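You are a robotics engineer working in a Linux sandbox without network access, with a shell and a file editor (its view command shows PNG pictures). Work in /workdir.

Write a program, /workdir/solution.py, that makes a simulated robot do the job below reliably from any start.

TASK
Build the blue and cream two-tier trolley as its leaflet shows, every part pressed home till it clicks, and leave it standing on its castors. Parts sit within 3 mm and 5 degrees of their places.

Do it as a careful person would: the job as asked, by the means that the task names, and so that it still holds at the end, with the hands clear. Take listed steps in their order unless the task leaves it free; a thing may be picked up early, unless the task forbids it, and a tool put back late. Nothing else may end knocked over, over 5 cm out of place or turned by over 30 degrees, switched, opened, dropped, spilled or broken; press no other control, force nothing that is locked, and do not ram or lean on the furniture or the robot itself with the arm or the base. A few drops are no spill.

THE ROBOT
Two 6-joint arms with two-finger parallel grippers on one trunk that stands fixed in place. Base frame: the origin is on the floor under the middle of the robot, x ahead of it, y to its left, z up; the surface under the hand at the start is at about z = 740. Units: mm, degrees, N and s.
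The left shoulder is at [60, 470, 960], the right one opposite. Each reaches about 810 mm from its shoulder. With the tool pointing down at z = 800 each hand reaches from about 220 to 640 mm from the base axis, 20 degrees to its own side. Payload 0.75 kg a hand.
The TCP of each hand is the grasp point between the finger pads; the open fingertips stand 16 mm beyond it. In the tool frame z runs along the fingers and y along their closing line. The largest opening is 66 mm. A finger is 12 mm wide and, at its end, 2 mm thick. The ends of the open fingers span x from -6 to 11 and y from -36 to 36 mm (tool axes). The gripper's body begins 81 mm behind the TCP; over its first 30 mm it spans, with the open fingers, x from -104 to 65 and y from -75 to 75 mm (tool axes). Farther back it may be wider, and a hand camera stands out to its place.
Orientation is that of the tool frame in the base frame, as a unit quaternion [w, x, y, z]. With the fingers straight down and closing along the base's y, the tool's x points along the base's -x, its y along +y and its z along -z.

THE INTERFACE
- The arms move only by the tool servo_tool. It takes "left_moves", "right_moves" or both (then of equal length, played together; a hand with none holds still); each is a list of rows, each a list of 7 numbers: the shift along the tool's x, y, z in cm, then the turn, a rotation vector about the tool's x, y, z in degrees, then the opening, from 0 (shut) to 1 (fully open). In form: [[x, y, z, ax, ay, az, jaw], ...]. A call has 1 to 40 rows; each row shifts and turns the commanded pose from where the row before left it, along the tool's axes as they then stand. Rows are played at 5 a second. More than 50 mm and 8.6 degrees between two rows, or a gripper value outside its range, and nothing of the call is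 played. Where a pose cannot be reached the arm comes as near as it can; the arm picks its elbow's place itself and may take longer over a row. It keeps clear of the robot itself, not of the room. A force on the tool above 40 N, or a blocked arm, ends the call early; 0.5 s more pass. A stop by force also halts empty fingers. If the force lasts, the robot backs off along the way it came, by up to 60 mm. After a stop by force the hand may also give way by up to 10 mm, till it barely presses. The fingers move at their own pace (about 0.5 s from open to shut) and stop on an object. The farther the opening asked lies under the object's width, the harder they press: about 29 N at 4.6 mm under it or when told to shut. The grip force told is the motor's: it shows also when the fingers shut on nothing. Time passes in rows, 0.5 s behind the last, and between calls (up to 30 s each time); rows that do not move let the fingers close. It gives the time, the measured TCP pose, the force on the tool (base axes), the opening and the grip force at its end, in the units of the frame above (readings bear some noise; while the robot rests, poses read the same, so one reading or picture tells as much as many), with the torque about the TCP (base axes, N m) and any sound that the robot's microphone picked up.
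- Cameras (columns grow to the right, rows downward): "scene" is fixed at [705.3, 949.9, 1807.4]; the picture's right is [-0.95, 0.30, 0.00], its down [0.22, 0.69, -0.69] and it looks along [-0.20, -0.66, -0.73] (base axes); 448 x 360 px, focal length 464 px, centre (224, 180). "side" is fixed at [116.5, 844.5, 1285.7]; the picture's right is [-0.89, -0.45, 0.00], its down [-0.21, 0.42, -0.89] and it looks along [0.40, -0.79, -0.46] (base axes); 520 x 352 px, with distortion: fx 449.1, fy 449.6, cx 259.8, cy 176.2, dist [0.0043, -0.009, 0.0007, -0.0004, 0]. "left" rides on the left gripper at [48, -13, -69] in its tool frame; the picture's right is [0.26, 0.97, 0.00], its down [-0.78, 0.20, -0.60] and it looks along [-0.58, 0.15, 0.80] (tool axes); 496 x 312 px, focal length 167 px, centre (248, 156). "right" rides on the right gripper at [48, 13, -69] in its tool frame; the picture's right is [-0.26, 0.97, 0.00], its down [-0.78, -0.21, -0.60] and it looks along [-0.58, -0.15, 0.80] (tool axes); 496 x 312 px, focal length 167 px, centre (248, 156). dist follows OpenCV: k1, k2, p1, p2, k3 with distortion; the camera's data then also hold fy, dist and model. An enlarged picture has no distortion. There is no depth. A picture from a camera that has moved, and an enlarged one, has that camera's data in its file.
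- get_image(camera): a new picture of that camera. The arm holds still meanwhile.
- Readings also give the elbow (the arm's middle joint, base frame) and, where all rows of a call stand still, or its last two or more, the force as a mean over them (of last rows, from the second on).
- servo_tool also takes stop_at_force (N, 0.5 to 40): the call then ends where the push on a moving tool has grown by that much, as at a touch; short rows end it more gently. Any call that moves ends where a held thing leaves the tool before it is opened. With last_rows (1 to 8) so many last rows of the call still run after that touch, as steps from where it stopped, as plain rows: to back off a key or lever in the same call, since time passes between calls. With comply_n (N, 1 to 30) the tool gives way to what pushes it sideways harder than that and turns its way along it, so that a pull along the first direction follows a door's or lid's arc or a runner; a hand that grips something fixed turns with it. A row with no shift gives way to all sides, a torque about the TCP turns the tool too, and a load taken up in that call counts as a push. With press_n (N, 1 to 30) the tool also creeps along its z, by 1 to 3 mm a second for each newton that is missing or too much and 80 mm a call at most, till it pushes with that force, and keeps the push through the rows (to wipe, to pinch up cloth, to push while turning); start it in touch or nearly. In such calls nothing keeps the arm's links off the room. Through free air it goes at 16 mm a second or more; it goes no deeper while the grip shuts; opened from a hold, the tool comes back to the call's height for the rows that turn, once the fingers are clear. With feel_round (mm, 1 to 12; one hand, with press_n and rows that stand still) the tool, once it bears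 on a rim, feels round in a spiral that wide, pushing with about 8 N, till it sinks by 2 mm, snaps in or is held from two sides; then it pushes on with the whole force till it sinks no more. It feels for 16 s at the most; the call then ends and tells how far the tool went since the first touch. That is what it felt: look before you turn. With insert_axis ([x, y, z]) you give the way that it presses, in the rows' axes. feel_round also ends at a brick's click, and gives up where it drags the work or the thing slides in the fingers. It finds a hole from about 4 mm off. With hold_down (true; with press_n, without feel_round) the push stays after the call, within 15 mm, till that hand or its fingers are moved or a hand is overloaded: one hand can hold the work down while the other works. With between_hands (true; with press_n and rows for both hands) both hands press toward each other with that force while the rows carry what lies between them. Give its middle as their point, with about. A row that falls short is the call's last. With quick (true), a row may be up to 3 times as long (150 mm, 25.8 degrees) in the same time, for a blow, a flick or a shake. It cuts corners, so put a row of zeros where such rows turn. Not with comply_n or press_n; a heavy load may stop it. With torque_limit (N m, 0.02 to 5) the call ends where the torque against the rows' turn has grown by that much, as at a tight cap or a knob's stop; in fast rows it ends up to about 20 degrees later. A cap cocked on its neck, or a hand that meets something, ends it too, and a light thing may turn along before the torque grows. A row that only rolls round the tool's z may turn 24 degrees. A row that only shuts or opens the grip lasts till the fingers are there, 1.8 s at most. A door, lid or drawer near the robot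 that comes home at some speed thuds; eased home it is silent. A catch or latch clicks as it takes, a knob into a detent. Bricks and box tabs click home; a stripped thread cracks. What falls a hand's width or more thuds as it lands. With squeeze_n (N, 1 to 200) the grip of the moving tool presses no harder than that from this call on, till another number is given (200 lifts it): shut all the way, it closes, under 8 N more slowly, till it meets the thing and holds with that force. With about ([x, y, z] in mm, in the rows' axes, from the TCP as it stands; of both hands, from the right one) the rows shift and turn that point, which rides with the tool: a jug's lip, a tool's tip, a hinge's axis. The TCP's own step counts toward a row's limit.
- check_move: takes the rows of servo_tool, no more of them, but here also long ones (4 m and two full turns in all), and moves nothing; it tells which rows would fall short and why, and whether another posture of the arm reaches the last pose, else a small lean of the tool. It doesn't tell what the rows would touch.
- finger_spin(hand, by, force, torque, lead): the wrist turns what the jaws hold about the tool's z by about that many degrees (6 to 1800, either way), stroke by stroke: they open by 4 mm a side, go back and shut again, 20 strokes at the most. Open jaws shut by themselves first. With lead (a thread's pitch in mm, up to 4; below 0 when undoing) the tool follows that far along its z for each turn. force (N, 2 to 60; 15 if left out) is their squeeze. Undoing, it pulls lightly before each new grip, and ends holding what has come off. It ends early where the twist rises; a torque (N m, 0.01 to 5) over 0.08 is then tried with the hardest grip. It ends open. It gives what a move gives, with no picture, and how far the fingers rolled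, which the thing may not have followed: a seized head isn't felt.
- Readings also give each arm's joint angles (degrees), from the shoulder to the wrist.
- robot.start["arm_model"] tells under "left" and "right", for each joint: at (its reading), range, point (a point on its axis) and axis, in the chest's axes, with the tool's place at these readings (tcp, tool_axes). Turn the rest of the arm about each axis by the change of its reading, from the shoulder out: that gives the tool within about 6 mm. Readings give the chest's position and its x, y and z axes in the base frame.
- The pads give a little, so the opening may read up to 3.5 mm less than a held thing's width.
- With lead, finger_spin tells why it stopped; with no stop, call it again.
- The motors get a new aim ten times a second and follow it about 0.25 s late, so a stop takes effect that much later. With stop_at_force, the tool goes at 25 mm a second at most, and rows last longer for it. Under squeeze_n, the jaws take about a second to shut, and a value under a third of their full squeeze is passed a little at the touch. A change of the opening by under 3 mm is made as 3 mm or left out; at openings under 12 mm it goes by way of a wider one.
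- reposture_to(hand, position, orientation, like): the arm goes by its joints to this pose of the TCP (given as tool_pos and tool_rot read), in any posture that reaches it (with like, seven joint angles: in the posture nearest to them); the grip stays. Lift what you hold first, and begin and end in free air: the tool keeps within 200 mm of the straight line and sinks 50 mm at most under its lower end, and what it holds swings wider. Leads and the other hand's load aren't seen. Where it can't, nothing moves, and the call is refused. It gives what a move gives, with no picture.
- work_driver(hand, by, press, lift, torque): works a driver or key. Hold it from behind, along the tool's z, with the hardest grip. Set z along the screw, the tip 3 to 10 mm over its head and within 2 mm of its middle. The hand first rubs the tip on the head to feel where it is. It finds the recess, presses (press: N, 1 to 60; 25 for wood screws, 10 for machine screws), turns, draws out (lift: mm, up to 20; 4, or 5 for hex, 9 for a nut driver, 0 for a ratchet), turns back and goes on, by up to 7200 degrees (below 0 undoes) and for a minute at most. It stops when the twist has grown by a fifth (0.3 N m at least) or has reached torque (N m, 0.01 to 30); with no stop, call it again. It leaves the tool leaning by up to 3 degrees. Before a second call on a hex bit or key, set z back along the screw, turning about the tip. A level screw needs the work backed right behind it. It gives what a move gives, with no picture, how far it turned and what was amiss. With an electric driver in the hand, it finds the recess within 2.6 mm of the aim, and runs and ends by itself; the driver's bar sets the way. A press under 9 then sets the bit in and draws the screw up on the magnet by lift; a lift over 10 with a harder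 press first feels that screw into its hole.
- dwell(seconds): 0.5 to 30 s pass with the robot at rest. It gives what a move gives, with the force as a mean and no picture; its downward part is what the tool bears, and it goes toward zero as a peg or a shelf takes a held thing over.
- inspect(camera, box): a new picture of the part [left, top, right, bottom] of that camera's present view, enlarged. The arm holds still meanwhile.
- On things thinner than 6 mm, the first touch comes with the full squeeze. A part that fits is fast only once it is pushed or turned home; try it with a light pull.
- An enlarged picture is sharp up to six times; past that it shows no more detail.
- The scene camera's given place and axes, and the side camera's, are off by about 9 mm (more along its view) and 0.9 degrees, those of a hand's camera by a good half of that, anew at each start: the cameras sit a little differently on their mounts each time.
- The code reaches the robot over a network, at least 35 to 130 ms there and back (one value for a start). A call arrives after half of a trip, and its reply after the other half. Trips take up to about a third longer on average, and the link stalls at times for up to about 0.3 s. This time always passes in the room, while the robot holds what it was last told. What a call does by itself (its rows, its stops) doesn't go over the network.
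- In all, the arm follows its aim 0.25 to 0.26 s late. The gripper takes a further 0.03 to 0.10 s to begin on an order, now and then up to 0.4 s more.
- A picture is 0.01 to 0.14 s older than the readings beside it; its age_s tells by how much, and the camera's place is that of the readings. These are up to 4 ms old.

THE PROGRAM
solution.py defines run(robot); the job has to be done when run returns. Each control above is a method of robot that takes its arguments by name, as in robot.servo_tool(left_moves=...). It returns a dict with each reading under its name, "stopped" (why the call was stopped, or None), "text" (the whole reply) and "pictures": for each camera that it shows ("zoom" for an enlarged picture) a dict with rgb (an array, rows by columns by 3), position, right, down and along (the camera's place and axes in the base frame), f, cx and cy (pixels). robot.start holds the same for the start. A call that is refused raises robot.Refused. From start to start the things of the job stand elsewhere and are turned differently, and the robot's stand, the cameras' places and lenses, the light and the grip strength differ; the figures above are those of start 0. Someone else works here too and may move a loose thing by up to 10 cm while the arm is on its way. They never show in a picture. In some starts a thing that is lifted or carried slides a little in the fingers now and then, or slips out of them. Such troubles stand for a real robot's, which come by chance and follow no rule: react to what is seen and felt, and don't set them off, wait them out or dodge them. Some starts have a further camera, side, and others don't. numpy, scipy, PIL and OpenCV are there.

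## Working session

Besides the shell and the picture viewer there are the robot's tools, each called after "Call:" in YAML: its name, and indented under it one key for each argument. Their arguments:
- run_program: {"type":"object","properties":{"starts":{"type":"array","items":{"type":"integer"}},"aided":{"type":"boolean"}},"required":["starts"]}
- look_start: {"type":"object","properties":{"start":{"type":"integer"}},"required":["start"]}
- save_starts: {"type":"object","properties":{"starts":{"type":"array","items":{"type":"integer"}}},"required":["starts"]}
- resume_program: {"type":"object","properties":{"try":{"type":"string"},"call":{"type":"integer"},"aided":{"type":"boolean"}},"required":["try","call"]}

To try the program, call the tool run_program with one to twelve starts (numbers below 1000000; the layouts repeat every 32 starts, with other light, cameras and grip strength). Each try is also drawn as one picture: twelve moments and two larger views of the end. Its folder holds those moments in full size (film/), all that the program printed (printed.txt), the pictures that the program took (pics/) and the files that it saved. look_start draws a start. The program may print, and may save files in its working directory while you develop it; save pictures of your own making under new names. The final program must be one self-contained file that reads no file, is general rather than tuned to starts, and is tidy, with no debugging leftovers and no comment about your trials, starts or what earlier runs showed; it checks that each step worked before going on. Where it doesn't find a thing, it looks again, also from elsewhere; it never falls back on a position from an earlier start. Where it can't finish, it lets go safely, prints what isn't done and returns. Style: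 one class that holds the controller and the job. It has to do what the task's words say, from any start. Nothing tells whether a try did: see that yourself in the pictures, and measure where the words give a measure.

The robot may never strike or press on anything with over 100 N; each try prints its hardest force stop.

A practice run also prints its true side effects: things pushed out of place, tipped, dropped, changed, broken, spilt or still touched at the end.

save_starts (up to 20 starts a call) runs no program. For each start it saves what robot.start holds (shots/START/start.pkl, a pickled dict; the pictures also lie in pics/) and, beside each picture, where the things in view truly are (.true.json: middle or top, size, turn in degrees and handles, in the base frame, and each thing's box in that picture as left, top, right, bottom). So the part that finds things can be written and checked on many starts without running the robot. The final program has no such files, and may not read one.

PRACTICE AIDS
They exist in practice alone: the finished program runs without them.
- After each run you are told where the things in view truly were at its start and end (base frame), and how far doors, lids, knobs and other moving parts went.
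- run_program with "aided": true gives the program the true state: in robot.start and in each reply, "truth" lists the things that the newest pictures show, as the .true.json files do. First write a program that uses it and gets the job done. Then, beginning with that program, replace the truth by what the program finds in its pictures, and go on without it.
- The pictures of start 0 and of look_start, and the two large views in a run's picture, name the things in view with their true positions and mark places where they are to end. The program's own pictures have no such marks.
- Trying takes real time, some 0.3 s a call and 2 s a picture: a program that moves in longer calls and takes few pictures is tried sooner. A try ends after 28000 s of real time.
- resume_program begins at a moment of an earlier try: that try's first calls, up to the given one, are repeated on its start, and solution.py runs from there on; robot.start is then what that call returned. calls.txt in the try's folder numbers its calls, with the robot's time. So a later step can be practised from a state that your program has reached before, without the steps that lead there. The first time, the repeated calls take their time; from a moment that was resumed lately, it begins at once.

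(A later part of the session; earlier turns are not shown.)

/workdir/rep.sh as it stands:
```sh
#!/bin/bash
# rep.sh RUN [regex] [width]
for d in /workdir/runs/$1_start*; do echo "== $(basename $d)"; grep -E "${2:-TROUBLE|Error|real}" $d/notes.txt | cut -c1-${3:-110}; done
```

Call:
run_program:
  starts: [66,68,69,76,80,78,79,83]
  aided: true

```text
start 66: the program ran to its end; ended at 1784 s after 1289 calls; force stops 0; side effects: none; picture: runs/058_start66/film.png
truly, at the start (base frame, mm): blue trolley tray middle [500.0, 10.0, 757.0], turned -90.0 degrees; blue castor middle [659.0, 472.0, 749.0], turned 128.0 degrees; blue castor middle [419.0, 214.0, 749.0], turned 41.0 degrees; blue castor middle [318.0, 160.0, 749.0], turned 44.0 degrees; blue castor middle [392.0, 473.0, 749.0], turned 176.0 degrees; cream tube middle [564.0, 411.0, 762.0], turned -95.0 degrees; cream tube middle [561.0, 366.0, 762.0], turned -95.0 degrees; cream tube middle [557.0, 321.0, 762.0], turned -95.0 degrees; cream tube middle [554.0, 276.0, 762.0], turned -95.0 degrees; cream trolley tray middle [564.0, -389.0, 757.0], turned 14.0 degrees; blue end cap middle [375.0, 56.0, 749.0], turned -160.0 degrees; blue end cap middle [378.0, 169.0, 749.0], turned 113.0 degrees; blue end cap middle [364.0, 107.0, 749.0], turned -67.0 degrees; blue end cap middle [333.0, -199.0, 749.0], turned 106.0 degrees; cap strip middle [320.0, -30.0, 747.0], turned -90.0 degrees; third blue castor wheel middle [297.0, 140.0, 756.0], turned to -1.9 degrees (shut 0.0, open 360.0)
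truly, at the end (base frame, mm): blue trolley tray middle [440.0, 1.0, 792.0], turned -90.0 degrees; blue castor middle [518.0, -140.0, 781.0], turned 178.0 degrees; cream tube middle [361.0, 141.0, 883.0], turned -34.0 degrees; cream tube middle [520.0, 140.0, 883.0], turned 9.0 degrees; cream tube middle [359.0, -139.0, 883.0], turned 166.0 degrees; cream tube middle [518.0, -140.0, 883.0], turned -125.0 degrees; cream trolley tray middle [440.0, 1.0, 974.0], turned 90.0 degrees; blue end cap middle [359.0, -139.0, 993.0], turned -60.0 degrees; blue end cap middle [520.0, 140.0, 993.0], turned 128.0 degrees; blue end cap middle [361.0, 141.0, 993.0], turned -163.0 degrees; blue end cap middle [518.0, -140.0, 993.0], turned -43.0 degrees; castor block middle [345.0, 320.0, 751.0], turned -90.0 degrees; tube rest middle [559.0, 347.0, 751.0], turned -94.0 degrees; second blue castor swivel middle [367.0, 139.0, 759.0], turned to 19.6 degrees (shut 0.0, open 360.0); first blue castor swivel middle [366.0, -136.0, 759.0], turned to -7.8 degrees (shut 0.0, open 360.0); second blue castor wheel middle [369.0, 139.0, 753.0], turned to -286.4 degrees (shut 0.0, open 360.0)
truly, parts that move: third blue castor wheel turns from 0 (shut) to 360 (open) degrees: -1.9 at the start, -87 to 20.1 on the way, -39.5 at the end; third blue castor swivel turns from 0 (shut) to 360 (open) degrees: 0.3 at the start, -12 to 10.4 on the way, 10.4 at the end; second blue castor wheel turns from 0 (shut) to 360 (open) degrees: -1.9 at the start, -286.4 to 0.4 on the way, -286.4 at the end; second blue castor swivel turns from 0 (shut) to 360 (open) degrees: 0.3 at the start, -4.1 to 19.6 on the way, 19.6 at the end; fourth blue castor swivel turns from 0 (shut) to 360 (open) degrees: 0.3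 at the start, -17 to 8.1 on the way, -13.2 at the end; fourth blue castor wheel turns from 0 (shut) to 360 (open) degrees: -2.8 at the start, -106.8 to -2.7 on the way, -106.8 at the end; first blue castor swivel turns from 0 (shut) to 360 (open) degrees: 0 at the start, -15.2 to 14.9 on the way, -7.8 at the end; first blue castor wheel turns from 0 (shut) to 360 (open) degrees: -3.5 at the start, -244 to -3.1 on the way, -243.3 at the end
The trolley is built.

start 68: the program ran to its end; ended at 2164 s after 1537 calls; force stops 0; side effects: none; picture: runs/058_start68/film.png
truly, at the start (base frame, mm): blue trolley tray middle [550.0, 60.0, 757.0], turned -90.0 degrees; blue castor middle [390.0, 528.0, 749.0], turned 162.0 degrees; blue castor middle [522.0, 520.0, 749.0], turned -163.0 degrees; blue castor middle [374.0, 175.0, 749.0], turned -168.0 degrees; blue castor middle [667.0, 135.0, 749.0], turned 180.0 degrees; cream tube middle [565.0, 437.0, 762.0], turned -82.0 degrees; cream tube middle [571.0, 393.0, 762.0], turned -82.0 degrees; cream tube middle [577.0, 348.0, 762.0], turned -82.0 degrees; cream tube middle [583.0, 303.0, 762.0], turned -82.0 degrees; cream trolley tray middle [503.0, -370.0, 757.0], turned -112.0 degrees; blue end cap middle [656.0, 239.0, 749.0], turned -97.0 degrees; blue end cap middle [469.0, -156.0, 749.0], turned -70.0 degrees; blue end cap middle [390.0, -142.0, 749.0], turned -101.0 degrees; blue end cap middle [422.0, 7.0, 749.0], turned -105.0 degrees; cap strip middle [370.0, 20.0, 747.0], turned -90.0 degrees; third blue castor swivel middle [395.0, 180.0, 755.0], turned to 0.3 degrees (shut 0.0, open 360.0)
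truly, at the end (base frame, mm): blue trolley tray middle [489.0, 7.0, 792.0], turned -92.0 degrees; blue castor middle [563.0, -136.0, 781.0], turned 166.0 degrees; blue castor middle [404.0, -130.0, 781.0], turned 94.0 degrees; blue castor middle [574.0, 143.0, 781.0], turned -179.0 degrees; blue castor middle [415.0, 150.0, 781.0], turned 162.0 degrees; cream tube middle [415.0, 150.0, 883.0], turned -179.0 degrees; cream tube middle [574.0, 143.0, 883.0], turned 8.0 degrees; cream tube middle [404.0, -130.0, 883.0], turned 79.0 degrees; cream tube middle [563.0, -136.0, 883.0], turned -135.0 degrees; cream trolley tray middle [489.0, 7.0, 974.0], turned -92.0 degrees; blue end cap middle [574.0, 143.0, 993.0], turned 138.0 degrees; blue end cap middle [404.0, -130.0, 993.0], turned -119.0 degrees; blue end cap middle [563.0, -136.0, 993.0], turned -104.0 degrees; blue end cap middle [415.0, 150.0, 993.0], turned 32.0 degrees; castor block middle [395.0, 370.0, 751.0], turned -90.0 degrees; tube rest middle [573.0, 370.0, 751.0], turned -83.0 degrees
truly, parts that move: third blue castor swivel turns from 0 (shut) to 360 (open) degrees: 0.3 at the start, -14.9 to 8.9 on the way, 7.9 at the end; third blue castor wheel turns from 0 (shut) to 360 (open) degrees: -1.9 at the start, -82.5 to 24.3 on the way, -42.7 at the end; first blue castor wheel turns from 0 (shut) to 360 (open) degrees: -3.5 at the start, -102.3 to -3.1 on the way, -102.3 at the end; second blue castor wheel turns from 0 (shut) to 360 (open) degrees: -1.9 at the start, -229 to -1.3 on the way, -229 at the end; first blue castor swivel turns from 0 (shut) to 360 (open) degrees: 0 at the start, -27 to 1.5 on the way, -22.5 at the end; fourth blue castor swivel turns from 0 (shut) to 360 (open) degrees: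 -0 at the start, -23.1 to 4.7 on the way, 4.7 at the end; fourth blue castor wheel turns from 0 (shut) to 360 (open) degrees: -6.5 at the start, -299.9 to 5.6 on the way, -299.8 at the end; second blue castor swivel turns from 0 (shut) to 360 (open) degrees: 0.3 at the start, -100.8 to 7.1 on the way, -100.8 at the end
Trouble: the fingers met something.
The trolley is built.

start 69: the program ran to its end; ended at 1860 s after 1283 calls; force stops 0; side effects: none; picture: runs/058_start69/film.png
truly, at the start (base frame, mm): blue trolley tray middle [500.0, -40.0, 757.0], turned -90.0 degrees; blue castor middle [468.0, 376.0, 749.0], turned 6.0 degrees; blue castor middle [619.0, 106.0, 750.0], turned 3.0 degrees; blue castor middle [535.0, 433.0, 749.0], turned -127.0 degrees; blue castor middle [386.0, 61.0, 749.0], turned -163.0 degrees; cream tube middle [512.0, 322.0, 762.0], turned -87.0 degrees; cream tube middle [515.0, 277.0, 762.0], turned -87.0 degrees; cream tube middle [517.0, 232.0, 762.0], turned -87.0 degrees; cream tube middle [520.0, 187.0, 762.0], turned -87.0 degrees; cream trolley tray middle [403.0, -370.0, 757.0], turned -92.0 degrees; blue end cap middle [278.0, -295.0, 749.0], turned -137.0 degrees; blue end cap middle [300.0, 60.0, 749.0], turned -95.0 degrees; blue end cap middle [595.0, -219.0, 749.0], turned -17.0 degrees; blue end cap middle [360.0, 108.0, 749.0], turned 81.0 degrees; cap strip middle [320.0, -80.0, 747.0], turned -90.0 degrees; fourth blue castor wheel middle [393.0, 64.0, 777.0], turned to 0.7 degrees (shut 0.0, open 360.0)
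truly, at the end (base frame, mm): blue trolley tray middle [437.0, -25.0, 792.0], turned -92.0 degrees; blue castor middle [511.0, -168.0, 781.0], turned 163.0 degrees; blue castor middle [364.0, 119.0, 781.0], turned 85.0 degrees; blue castor middle [352.0, -161.0, 781.0], turned 104.0 degrees; blue castor middle [523.0, 112.0, 781.0], turned 176.0 degrees; cream tube middle [364.0, 119.0, 883.0], turned 166.0 degrees; cream tube middle [523.0, 112.0, 883.0], turned -173.0 degrees; cream tube middle [352.0, -161.0, 883.0], turned -49.0 degrees; cream tube middle [511.0, -168.0, 883.0], turned 71.0 degrees; cream trolley tray middle [437.0, -25.0, 974.0], turned 88.0 degrees; blue end cap middle [511.0, -168.0, 993.0], turned -79.0 degrees; blue end cap middle [364.0, 119.0, 993.0], turned 73.0 degrees; blue end cap middle [352.0, -161.0, 993.0], turned -48.0 degrees; blue end cap middle [522.0, 112.0, 993.0], turned 77.0 degrees; castor block middle [345.0, 270.0, 751.0], turned -90.0 degrees; third blue castor swivel middle [358.0, -162.0, 759.0], turned to -66.6 degrees (shut 0.0, open 360.0)
truly, parts that move: fourth blue castor wheel turns from 0 (shut) to 360 (open) degrees: 0.7 at the start, -135.9 to 10.7 on the way, -77.3 at the end; fourth blue castor swivel turns from 0 (shut) to 360 (open) degrees: 1.1 at the start, -13.1 to 8.4 on the way, 8.4 at the end; first blue castor wheel turns from 0 (shut) to 360 (open) degrees: -3.5 at the start, -140.9 to -3.1 on the way, -118 at the end; first blue castor swivel turns from 0 (shut) to 360 (open) degrees: 0 at the start, -34 to 0 on the way, -31.4 at the end; third blue castor swivel turns from 0 (shut) to 360 (open) degrees: 0 at the start, -87.9 to 2 on the way, -66.6 at the end; third blue castor wheel turns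 from 0 (shut) to 360 (open) degrees: -2.3 at the start, -323.9 to -2.1 on the way, -306.9 at the end; second blue castor wheel turns from 0 (shut) to 360 (open) degrees: -0.1 at the start, -240.7 to 9.6 on the way, -240.7 at the end; second blue castor swivel turns from 0 (shut) to 360 (open) degrees: 0.1 at the start, -91.6 to 0.1 on the way, -64.2 at the end
The trolley is built.

start 76: the program ran to its end; ended at 1876 s after 1365 calls; force stops 0; side effects: none; picture: runs/058_start76/film.png
truly, at the start (base frame, mm): blue trolley tray middle [501.0, -40.0, 757.0], turned -90.0 degrees; blue castor middle [407.0, 214.0, 749.0], turned 164.0 degrees; blue castor middle [360.0, 92.0, 749.0], turned 138.0 degrees; blue castor middle [547.0, 431.0, 749.0], turned -125.0 degrees; blue castor middle [401.0, 136.0, 752.0], turned 94.0 degrees; cream tube middle [520.0, 338.0, 762.0], turned -90.0 degrees; cream tube middle [520.0, 293.0, 762.0], turned -90.0 degrees; cream tube middle [520.0, 248.0, 762.0], turned -90.0 degrees; cream tube middle [520.0, 203.0, 762.0], turned -90.0 degrees; cream trolley tray middle [457.0, -409.0, 757.0], turned -170.0 degrees; blue end cap middle [337.0, 125.0, 749.0], turned -29.0 degrees; blue end cap middle [381.0, -75.0, 749.0], turned 80.0 degrees; blue end cap middle [498.0, -265.0, 749.0], turned -106.0 degrees; blue end cap middle [426.0, -253.0, 749.0], turned -173.0 degrees; fourth blue castor wheel middle [374.0, 126.0, 752.0], turned to 0.2 degrees (shut 0.0, open 360.0); second blue castor swivel middle [376.0, 77.0, 755.0], turned to -1.2 degrees (shut 0.0, open 360.0)
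truly, at the end (base frame, mm): blue trolley tray middle [446.0, -29.0, 792.0], turned -91.0 degrees; blue castor middle [528.0, 109.0, 781.0], turned 149.0 degrees; blue castor middle [364.0, -168.0, 781.0], turned -1.0 degrees; cream tube middle [369.0, 112.0, 883.0], turned -176.0 degrees; cream tube middle [528.0, 109.0, 883.0], turned -148.0 degrees; cream tube middle [364.0, -168.0, 883.0], turned 80.0 degrees; cream tube middle [523.0, -171.0, 883.0], turned -114.0 degrees; cream trolley tray middle [446.0, -29.0, 974.0], turned -91.0 degrees; blue end cap middle [369.0, 112.0, 993.0], turned 55.0 degrees; blue end cap middle [528.0, 109.0, 993.0], turned 82.0 degrees; blue end cap middle [364.0, -168.0, 993.0], turned -64.0 degrees; blue end cap middle [523.0, -171.0, 993.0], turned -39.0 degrees; castor block middle [345.0, 270.0, 751.0], turned -90.0 degrees; third blue castor swivel middle [358.0, -169.0, 759.0], turned to -13.9 degrees (shut 0.0, open 360.0); third blue castor wheel middle [356.0, -170.0, 753.0], turned to 557.0 degrees (shut 0.0, open 360.0); tube rest middle [520.0, 272.0, 751.0], turned -90.0 degrees
truly, parts that move: fourth blue castor wheel turns from 0 (shut) to 360 (open) degrees: 0.2 at the start, -171.5 to 6 on the way, -170.5 at the end; second blue castor swivel turns from 0 (shut) to 360 (open) degrees: -1.2 at the start, -42.7 to -1.2 on the way, -20.4 at the end; second blue castor wheel turns from 0 (shut) to 360 (open) degrees: -25.4 at the start, -117.3 to -25.4 on the way, -117.3 at the end; first blue castor wheel turns from 0 (shut) to 360 (open) degrees: 0.3 at the start, -43.6 to 64.4 on the way, -30 at the end; first blue castor swivel turns from 0 (shut) to 360 (open) degrees: -0 at the start, -25.2 to 3 on the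 way, -14.9 at the end; third blue castor wheel turns from 0 (shut) to 360 (open) degrees: -2.9 at the start, -2.9 to 557 on the way, 557 at the end; third blue castor swivel turns from 0 (shut) to 360 (open) degrees: 0 at the start, -16.8 to 3.3 on the way, -13.9 at the end; fourth blue castor swivel turns from 0 (shut) to 360 (open) degrees: 0.6 at the start, -88.8 to 0.6 on the way, -60.2 at the end
The trolley is built.

start 80: the program ran to its end; ended at 1915 s after 1367 calls; force stops 0; side effects: none; picture: runs/058_start80/film.png
truly, at the start (base frame, mm): blue trolley tray middle [500.0, 60.0, 757.0], turned -90.0 degrees; blue castor middle [320.0, 159.0, 749.0], turned -39.0 degrees; blue castor middle [508.0, 252.0, 752.0], turned 138.0 degrees; blue castor middle [424.0, 243.0, 749.0], turned 46.0 degrees; cream tube middle [513.0, 482.0, 762.0], turned -80.0 degrees; cream tube middle [520.0, 438.0, 762.0], turned -80.0 degrees; cream tube middle [528.0, 393.0, 762.0], turned -80.0 degrees; cream tube middle [536.0, 349.0, 762.0], turned -80.0 degrees; cream trolley tray middle [419.0, -331.0, 757.0], turned 2.0 degrees; blue end cap middle [380.0, 138.0, 749.0], turned 90.0 degrees; blue end cap middle [277.0, 287.0, 749.0], turned 177.0 degrees; blue end cap middle [552.0, -119.0, 749.0], turned 77.0 degrees; blue end cap middle [338.0, 199.0, 749.0], turned 84.0 degrees; cap strip middle [320.0, 20.0, 747.0], turned -90.0 degrees; first blue castor wheel middle [298.0, 177.0, 756.0], turned to -3.5 degrees (shut 0.0, open 360.0); first blue castor swivel middle [303.0, 173.0, 755.0], turned to 0.0 degrees (shut 0.0, open 360.0)
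truly, at the end (base frame, mm): blue trolley tray middle [439.0, -1.0, 792.0], turned -89.0 degrees; blue castor middle [515.0, 140.0, 781.0], turned -178.0 degrees; blue castor middle [356.0, 137.0, 781.0], turned 147.0 degrees; blue castor middle [521.0, -140.0, 781.0], turned -160.0 degrees; cream tube middle [356.0, 137.0, 883.0], turned -160.0 degrees; cream tube middle [515.0, 140.0, 883.0], turned -178.0 degrees; cream tube middle [362.0, -143.0, 883.0], turned 31.0 degrees; cream tube middle [521.0, -140.0, 883.0], turned -18.0 degrees; cream trolley tray middle [439.0, -1.0, 974.0], turned -89.0 degrees; blue end cap middle [521.0, -140.0, 993.0], turned -81.0 degrees; blue end cap middle [515.0, 140.0, 993.0], turned 95.0 degrees; blue end cap middle [362.0, -143.0, 993.0], turned -118.0 degrees; blue end cap middle [356.0, 137.0, 993.0], turned -126.0 degrees; castor block middle [345.0, 370.0, 751.0], turned -90.0 degrees; tube rest middle [524.0, 416.0, 751.0], turned -80.0 degrees; second blue castor swivel middle [360.0, 142.0, 759.0], turned to -86.8 degrees (shut 0.0, open 360.0)
truly, parts that move: first blue castor wheel turns from 0 (shut) to 360 (open) degrees: -3.5 at the start, -160.1 to -3.5 on the way, -159.7 at the end; first blue castor swivel turns from 0 (shut) to 360 (open) degrees: 0 at the start, -7.4 to 17.2 on the way, 17.2 at the end; fourth blue castor wheel turns from 0 (shut) to 360 (open) degrees: -2.8 at the start, -75.7 to -1.6 on the way, -72.2 at the end; fourth blue castor swivel turns from 0 (shut) to 360 (open) degrees: 0.3 at the start, -12.3 to 19.1 on the way, 11.5 at the end; second blue castor wheel turns from 0 (shut) to 360 (open) degrees: 11.2 at the start, -91.6 to 569.5 on the way, 568.3 at the end; second blue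 castor swivel turns from 0 (shut) to 360 (open) degrees: -1.1 at the start, -176.7 to -0.6 on the way, -86.8 at the end; third blue castor wheel turns from 0 (shut) to 360 (open) degrees: -1.9 at the start, -287.2 to 6.3 on the way, -287.2 at the end; third blue castor swivel turns from 0 (shut) to 360 (open) degrees: 0.3 at the start, -50.7 to 0.3 on the way, -37.2 at the end
The trolley is built.

start 78: the program ran to its end; ended at 2036 s after 1467 calls; force stops 0; side effects: none; picture: runs/058_start78/film.png
truly, at the start (base frame, mm): blue trolley tray middle [500.0, -40.0, 757.0], turned -90.0 degrees; blue castor middle [412.0, 168.0, 749.0], turned 172.0 degrees; blue castor middle [422.0, 372.0, 749.0], turned 156.0 degrees; blue castor middle [390.0, 280.0, 749.0], turned -86.0 degrees; blue castor middle [290.0, 287.0, 749.0], turned 112.0 degrees; cream tube middle [587.0, 332.0, 762.0], turned -122.0 degrees; cream tube middle [564.0, 294.0, 762.0], turned -122.0 degrees; cream tube middle [540.0, 256.0, 762.0], turned -122.0 degrees; cream tube middle [516.0, 218.0, 762.0], turned -122.0 degrees; cream trolley tray middle [475.0, -372.0, 757.0], turned -84.0 degrees; blue end cap middle [371.0, 25.0, 749.0], turned 90.0 degrees; blue end cap middle [384.0, -60.0, 749.0], turned 179.0 degrees; blue end cap middle [307.0, -248.0, 749.0], turned 90.0 degrees; blue end cap middle [301.0, -350.0, 749.0], turned 41.0 degrees; cap strip middle [320.0, -80.0, 747.0], turned -90.0 degrees; fourth blue castor wheel middle [301.0, 261.0, 756.0], turned to 4.7 degrees (shut 0.0, open 360.0)
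truly, at the end (base frame, mm): blue trolley tray middle [434.0, -24.0, 792.0], turned -89.0 degrees; blue castor middle [510.0, 117.0, 781.0], turned 167.0 degrees; blue castor middle [516.0, -163.0, 781.0], turned -179.0 degrees; blue castor middle [351.0, 114.0, 781.0], turned -26.0 degrees; cream tube middle [351.0, 114.0, 883.0], turned -34.0 degrees; cream tube middle [510.0, 117.0, 883.0], turned 14.0 degrees; cream tube middle [357.0, -166.0, 883.0], turned 147.0 degrees; cream tube middle [516.0, -163.0, 883.0], turned -117.0 degrees; cream trolley tray middle [434.0, -24.0, 974.0], turned 91.0 degrees; blue end cap middle [510.0, 117.0, 993.0], turned 125.0 degrees; blue end cap middle [351.0, 114.0, 993.0], turned 12.0 degrees; blue end cap middle [357.0, -166.0, 993.0], turned -54.0 degrees; blue end cap middle [516.0, -163.0, 993.0], turned -64.0 degrees; castor block middle [341.0, 271.0, 751.0], turned -91.0 degrees; third blue castor swivel middle [363.0, -165.0, 759.0], turned to -49.6 degrees (shut 0.0, open 360.0); third blue castor wheel middle [365.0, -165.0, 753.0], turned to -219.3 degrees (shut 0.0, open 360.0)
truly, parts that move: fourth blue castor wheel turns from 0 (shut) to 360 (open) degrees: 4.7 at the start, -132.6 to 103.3 on the way, -130.1 at the end; first blue castor swivel turns from 0 (shut) to 360 (open) degrees: 0 at the start, -22.6 to 0.9 on the way, 0.9 at the end; third blue castor wheel turns from 0 (shut) to 360 (open) degrees: -1.9 at the start, -219.3 to -1.9 on the way, -219.3 at the end; first blue castor wheel turns from 0 (shut) to 360 (open) degrees: -3.5 at the start, -143.6 to -3.2 on the way, -142.4 at the end; fourth blue castor swivel turns from 0 (shut) to 360 (open) degrees: -0.2 at the start, -216.5 to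 -0.2 on the way, -183.8 at the end; third blue castor swivel turns from 0 (shut) to 360 (open) degrees: 0.3 at the start, -72.8 to 18.6 on the way, -49.6 at the end; second blue castor swivel turns from 0 (shut) to 360 (open) degrees: 0.3 at the start, -19.4 to 0.9 on the way, -11.3 at the end; second blue castor wheel turns from 0 (shut) to 360 (open) degrees: -1.9 at the start, -100.6 to -1.8 on the way, -96.7 at the end
Trouble: a part could not be handed over.
Trouble: a part could not be handed over.
The trolley is built.

start 79: the program ran to its end; ended at 2035 s after 1475 calls; force stops 0; side effects: none; picture: runs/058_start79/film.png
truly, at the start (base frame, mm): blue trolley tray middle [500.0, 10.0, 757.0], turned -90.0 degrees; blue castor middle [334.0, 109.0, 749.0], turned -169.0 degrees; blue castor middle [409.0, 203.0, 752.0], turned 125.0 degrees; blue castor middle [325.0, 465.0, 749.0], turned 161.0 degrees; blue castor middle [439.0, 283.0, 749.0], turned -132.0 degrees; cream tube middle [534.0, 399.0, 762.0], turned -67.0 degrees; cream tube middle [551.0, 357.0, 762.0], turned -67.0 degrees; cream tube middle [568.0, 316.0, 762.0], turned -67.0 degrees; cream tube middle [586.0, 274.0, 762.0], turned -67.0 degrees; cream trolley tray middle [465.0, -398.0, 757.0], turned 80.0 degrees; blue end cap middle [285.0, 306.0, 749.0], turned 145.0 degrees; blue end cap middle [510.0, -198.0, 749.0], turned -94.0 degrees; blue end cap middle [332.0, 165.0, 749.0], turned 56.0 degrees; blue end cap middle [265.0, -99.0, 749.0], turned 49.0 degrees; cap strip middle [320.0, -30.0, 747.0], turned -90.0 degrees; first blue castor wheel middle [362.0, 114.0, 756.0], turned to -3.5 degrees (shut 0.0, open 360.0)
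truly, at the end (base frame, mm): blue trolley tray middle [437.0, 0.0, 792.0], turned -86.0 degrees; blue castor middle [508.0, 145.0, 781.0], turned -177.0 degrees; blue castor middle [366.0, -144.0, 781.0], turned 126.0 degrees; blue castor middle [525.0, -135.0, 781.0], turned -176.0 degrees; blue castor middle [349.0, 135.0, 781.0], turned -25.0 degrees; cream tube middle [349.0, 135.0, 883.0], turned -174.0 degrees; cream tube middle [508.0, 145.0, 883.0], turned -3.0 degrees; cream tube middle [525.0, -135.0, 883.0], turned -179.0 degrees; cream tube middle [366.0, -144.0, 883.0], turned -179.0 degrees; cream trolley tray middle [437.0, 0.0, 974.0], turned -87.0 degrees; blue end cap middle [349.0, 135.0, 993.0], turned -150.0 degrees; blue end cap middle [366.0, -144.0, 993.0], turned -20.0 degrees; blue end cap middle [508.0, 145.0, 993.0], turned 127.0 degrees; blue end cap middle [525.0, -135.0, 993.0], turned -115.0 degrees; castor block middle [345.0, 320.0, 751.0], turned -90.0 degrees; second blue castor swivel middle [373.0, -142.0, 759.0], turned to -71.7 degrees (shut 0.0, open 360.0)
truly, parts that move: first blue castor wheel turns from 0 (shut) to 360 (open) degrees: -3.5 at the start, -113.2 to -3.5 on the way, -113.2 at the end; first blue castor swivel turns from 0 (shut) to 360 (open) degrees: 0 at the start, -3.5 to 19 on the way, 14 at the end; second blue castor swivel turns from 0 (shut) to 360 (open) degrees: -1.2 at the start, -84.4 to -1.2 on the way, -71.7 at the end; second blue castor wheel turns from 0 (shut) to 360 (open) degrees: 10.5 at the start, -196.9 to 20.6 on the way, -196.9 at the end; fourth blue castor swivel turns from 0 (shut) to 360 (open) degrees: 0.3 at the start, -3.2 to 159.7 on the way, 159.7 at the end; fourth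 blue castor wheel turns from 0 (shut) to 360 (open) degrees: -2.8 at the start, -225 to 12 on the way, -225 at the end; third blue castor wheel turns from 0 (shut) to 360 (open) degrees: -8.9 at the start, -104.9 to -8.9 on the way, -104.9 at the end; third blue castor swivel turns from 0 (shut) to 360 (open) degrees: 1.2 at the start, -7.3 to 13.8 on the way, -3 at the end
Trouble: the tube isn't where it was in the fingers.
Trouble: a cap's socket can't be reached.
The trolley is built.

start 83: the program ran to its end; ended at 1820 s after 1312 calls; force stops 0; side effects: none; picture: runs/058_start83/film.png
truly, at the start (base frame, mm): blue trolley tray middle [550.0, -140.0, 757.0], turned -90.0 degrees; blue castor middle [395.0, -42.0, 749.0], turned -108.0 degrees; blue castor middle [520.0, 63.0, 749.0], turned -127.0 degrees; blue castor middle [331.0, -16.0, 749.0], turned -46.0 degrees; blue castor middle [349.0, 330.0, 749.0], turned -142.0 degrees; cream tube middle [549.0, 276.0, 762.0], turned -70.0 degrees; cream tube middle [564.0, 233.0, 762.0], turned -70.0 degrees; cream tube middle [580.0, 191.0, 762.0], turned -70.0 degrees; cream tube middle [595.0, 149.0, 762.0], turned -70.0 degrees; cream trolley tray middle [595.0, -519.0, 757.0], turned -164.0 degrees; blue end cap middle [424.0, -214.0, 749.0], turned -1.0 degrees; blue end cap middle [432.0, -123.0, 749.0], turned -47.0 degrees; blue end cap middle [377.0, -341.0, 749.0], turned -82.0 degrees; blue end cap middle [664.0, -98.0, 749.0], turned 8.0 degrees; cap strip middle [370.0, -180.0, 747.0], turned -90.0 degrees; fourth blue castor wheel middle [371.0, 348.0, 756.0], turned to -2.8 degrees (shut 0.0, open 360.0)
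truly, at the end (base frame, mm): blue trolley tray middle [483.0, -119.0, 792.0], turned -90.0 degrees; blue castor middle [404.0, 21.0, 781.0], turned -62.0 degrees; blue castor middle [402.0, -259.0, 781.0], turned 152.0 degrees; blue castor middle [563.0, 20.0, 781.0], turned 179.0 degrees; blue castor middle [561.0, -260.0, 781.0], turned 178.0 degrees; cream tube middle [404.0, 21.0, 883.0], turned 4.0 degrees; cream tube middle [563.0, 20.0, 883.0], turned 4.0 degrees; cream tube middle [402.0, -259.0, 883.0], turned 98.0 degrees; cream tube middle [561.0, -260.0, 883.0], turned 97.0 degrees; cream trolley tray middle [483.0, -119.0, 974.0], turned -90.0 degrees; blue end cap middle [402.0, -259.0, 993.0], turned -39.0 degrees; blue end cap middle [563.0, 20.0, 993.0], turned 76.0 degrees; blue end cap middle [561.0, -260.0, 993.0], turned -58.0 degrees; blue end cap middle [404.0, 21.0, 993.0], turned 160.0 degrees; second blue castor swivel middle [400.0, -253.0, 760.0], turned to 224.3 degrees (shut 0.0, open 360.0); second blue castor wheel middle [400.0, -251.0, 753.0], turned to 532.3 degrees (shut 0.0, open 360.0)
truly, parts that move: fourth blue castor wheel turns from 0 (shut) to 360 (open) degrees: -2.8 at the start, -151.5 to -2 on the way, -151.5 at the end; third blue castor wheel turns from 0 (shut) to 360 (open) degrees: -1.9 at the start, -109.8 to -1.3 on the way, -108.2 at the end; third blue castor swivel turns from 0 (shut) to 360 (open) degrees: 0.3 at the start, -8 to 4.3 on the way, 4.3 at the end; first blue castor wheel turns from 0 (shut) to 360 (open) degrees: -3.5 at the start, -201.6 to -3.5 on the way, -201.6 at the end; first blue castor swivel turns from 0 (shut) to 360 (open) degrees: 0 at the start, 0 to 127.6 on the way, 124.9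 at the end; second blue castor wheel turns from 0 (shut) to 360 (open) degrees: -1.9 at the start, -84.1 to 532.3 on the way, 532.3 at the end; second blue castor swivel turns from 0 (shut) to 360 (open) degrees: 0.3 at the start, -0.7 to 224.3 on the way, 224.3 at the end; fourth blue castor swivel turns from 0 (shut) to 360 (open) degrees: 0.3 at the start, -13.5 to 9.2 on the way, -10.1 at the end
The trolley is built.
```

```bash
cd /workdir; ./py tmp/ps2.py 058; ./rep.sh 058 "TROUBLE|Error|real|depths|in hand|thud|pop" 120
```

```text
castor 32 of 32 hook z ok: pct [-13.4 -13.2 -11.5  -9.6  -7.2  -7. ]
  before snap [1.4, 1.4, 1.6, 2.0, 2.0, 2.7, 3.0, 3.2]
tube 32 of 35 hook z ok: pct [-11.8  -9.1  -7.6  -5.8  -4.9  -4.6]
  before snap [-0.3, 0.2, 0.8, 0.8, 1.0, 1.1, 1.4, 1.5]
  X 058_68 1072 ['2', '9'] [-0.7  0.3 -3.9] []
  X 058_78 1041 ['2', '20'] [6.6 0.6 1.6] []
  X 058_80 760 ['3', '6'] [5.2 0.7 3.4] []
cap 32 of 32 hook z ok: pct [-11.4  -9.5  -8.5  -7.4  -6.8  -6.7]
  before snap [-1.8]
== 058_start66
[1003 t1408 v176] in hand [-0.04  1.19 -2.28] [ 1.2  -0.07  0.32]
[1014 t1427 v177] in hand [ 0.62 -0.24  0.29] [-0.01  0.02 -0.04]
[1014 t1427 v177] depths [3.22 2.45 5.61 4.84]
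[1019 t1434 v178] in hand [-0.07  0.18  1.  ] [-0.36  0.18  0.  ]
[1019 t1434 v178] depths [14.29 14.45 14.32 14.48]
[1278 t1784 v216] real 945 s cpu 80 s
== 058_start68
[398 t550 v81] TROUBLE the fingers met something
[1266 t1802 v225] in hand [-0.25 -1.1  -1.32] [ 0.75 -0.27 -0.31]
[1277 t1822 v226] in hand [ 0.17 -0.06  0.09] [-0.02  0.17 -0.17]
[1277 t1822 v226] depths [10.85 11.56 10.73 11.44]
[1524 t2164 v264] real 1100 s cpu 97 s
== 058_start69
[1002 t1469 v177] in hand [-0.48  0.33 -2.85] [ 0.78  0.46 -0.05]
[1013 t1488 v178] in hand [1.4  0.55 0.84] [ 0.28 -0.25  0.17]
[1013 t1488 v178] depths [ 9.09 10.12 10.02 11.05]
[1273 t1860 v216] real 957 s cpu 79 s
== 058_start76
[1074 t1487 v191] in hand [ 1.39  0.22 -1.72] [ 0.45 -0.19  0.3 ]
[1085 t1505 v192] in hand [-0.35 -0.21  0.35] [0.43 0.27 0.07]
[1085 t1505 v192] depths [6.45 7.13 6.55 7.24]
[1356 t1876 v234] real 998 s cpu 87 s
== 058_start78
[219 t289 v47] TROUBLE a part could not be handed over
[408 t557 v74] TROUBLE a part could not be handed over
[1219 t1710 v207] in hand [ 0.61  0.23 -2.44] [ 1.12  0.27 -0.09]
[1230 t1727 v208] in hand [0.09 0.06 1.03] [ 0.04 -0.19  0.02]
[1230 t1727 v208] depths [13.   13.5  13.57 14.07]
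[1455 t2036 v242] real 1072 s cpu 88 s
== 058_start79
[708 t1001 v127] TROUBLE the tube isn't where it was in the fingers
[1066 t1490 v196] in hand [ 0.54  1.7  -1.88] [ 1.09  0.01 -0.21]
[1077 t1509 v197] in hand [-0.12 -0.09  0.29] [ 0.21 -0.01  0.02]
[1077 t1509 v197] depths [ 9.64 10.12 10.15 10.62]
[1221 t1706 v218] TROUBLE a cap's socket can't be reached
[1467 t2035 v267] real 1064 s cpu 88 s
== 058_start80
[1051 t1480 v184] in hand [ 0.43 -0.88 -1.51] [ 1.   -0.09  0.56]
[1062 t1498 v185] in hand [-0.2   0.67  2.41] [-1.69 -0.49 -0.56]
[1062 t1498 v185] depths [ 0.18 -5.02  7.34  2.14]
[1067 t1505 v186] in hand [ 0.13 -0.33  3.73] [-1.71 -1.17 -0.33]
[1067 t1505 v186] depths [ 0.82 -4.73  9.14  3.6 ]
[1082 t1530 v188] in hand [ 0.64 -0.15 -6.6 ] [ 3.59 -1.73  0.85]
[1093 t1549 v189] in hand [-0.31  1.05  1.65] [-1.35 -0.72 -0.76]
[1093 t1549 v189] depths [ 0.79 -3.94  8.6   3.88]
[1098 t1556 v190] in hand [ 0.18  0.12 -0.39] [ 0.07 -0.21  0.29]
[1098 t1556 v190] depths [15.07 15.61 13.17 13.71]
[1358 t1915 v228] real 1013 s cpu 80 s
== 058_start83
[1036 t1464 v188] in hand [-0.37 -0.84  0.09] [ 0.03  0.02 -0.22]
[1047 t1482 v189] in hand [ 0.67  0.7  -0.45] [ 0.03 -0.14 -0.02]
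[1047 t1482 v189] depths [10.95 11.79 11.59 12.44]
[1301 t1820 v227] real 959 s cpu 81 s
```

```bash
cd /workdir && ls && cat solution.py && wc -l src/*.py main.py && cp -r src src_058 && ls runs | tail -12
```

```text
__pycache__
core.py
core3.py
dev.py
devb.py
final.py
main.py
main_053.py
main_057.py
mk.sh
mont.py
pics
py
rep.sh
runs
shots
show.py
sil.py
sims.sh
solution.py
src
src_052
src_053
src_055
src_057
start0
tmp
truth.py
vis0.py
import sys; sys.path.insert(0,'/workdir')
from devb import *
def run(robot): go(robot,Dev.build,Dev)
   239 src/10_math.py
   131 src/20_pattern.py
   443 src/30_parts.py
   368 src/50_control.py
   452 src/60_survey.py
   806 src/70_handle.py
     3 src/90_run.py
  2442 main.py
  4884 total
057_start48
057_start49
057_start50
057_start51
058_start66
058_start68
058_start69
058_start76
058_start78
058_start79
058_start80
058_start83
```

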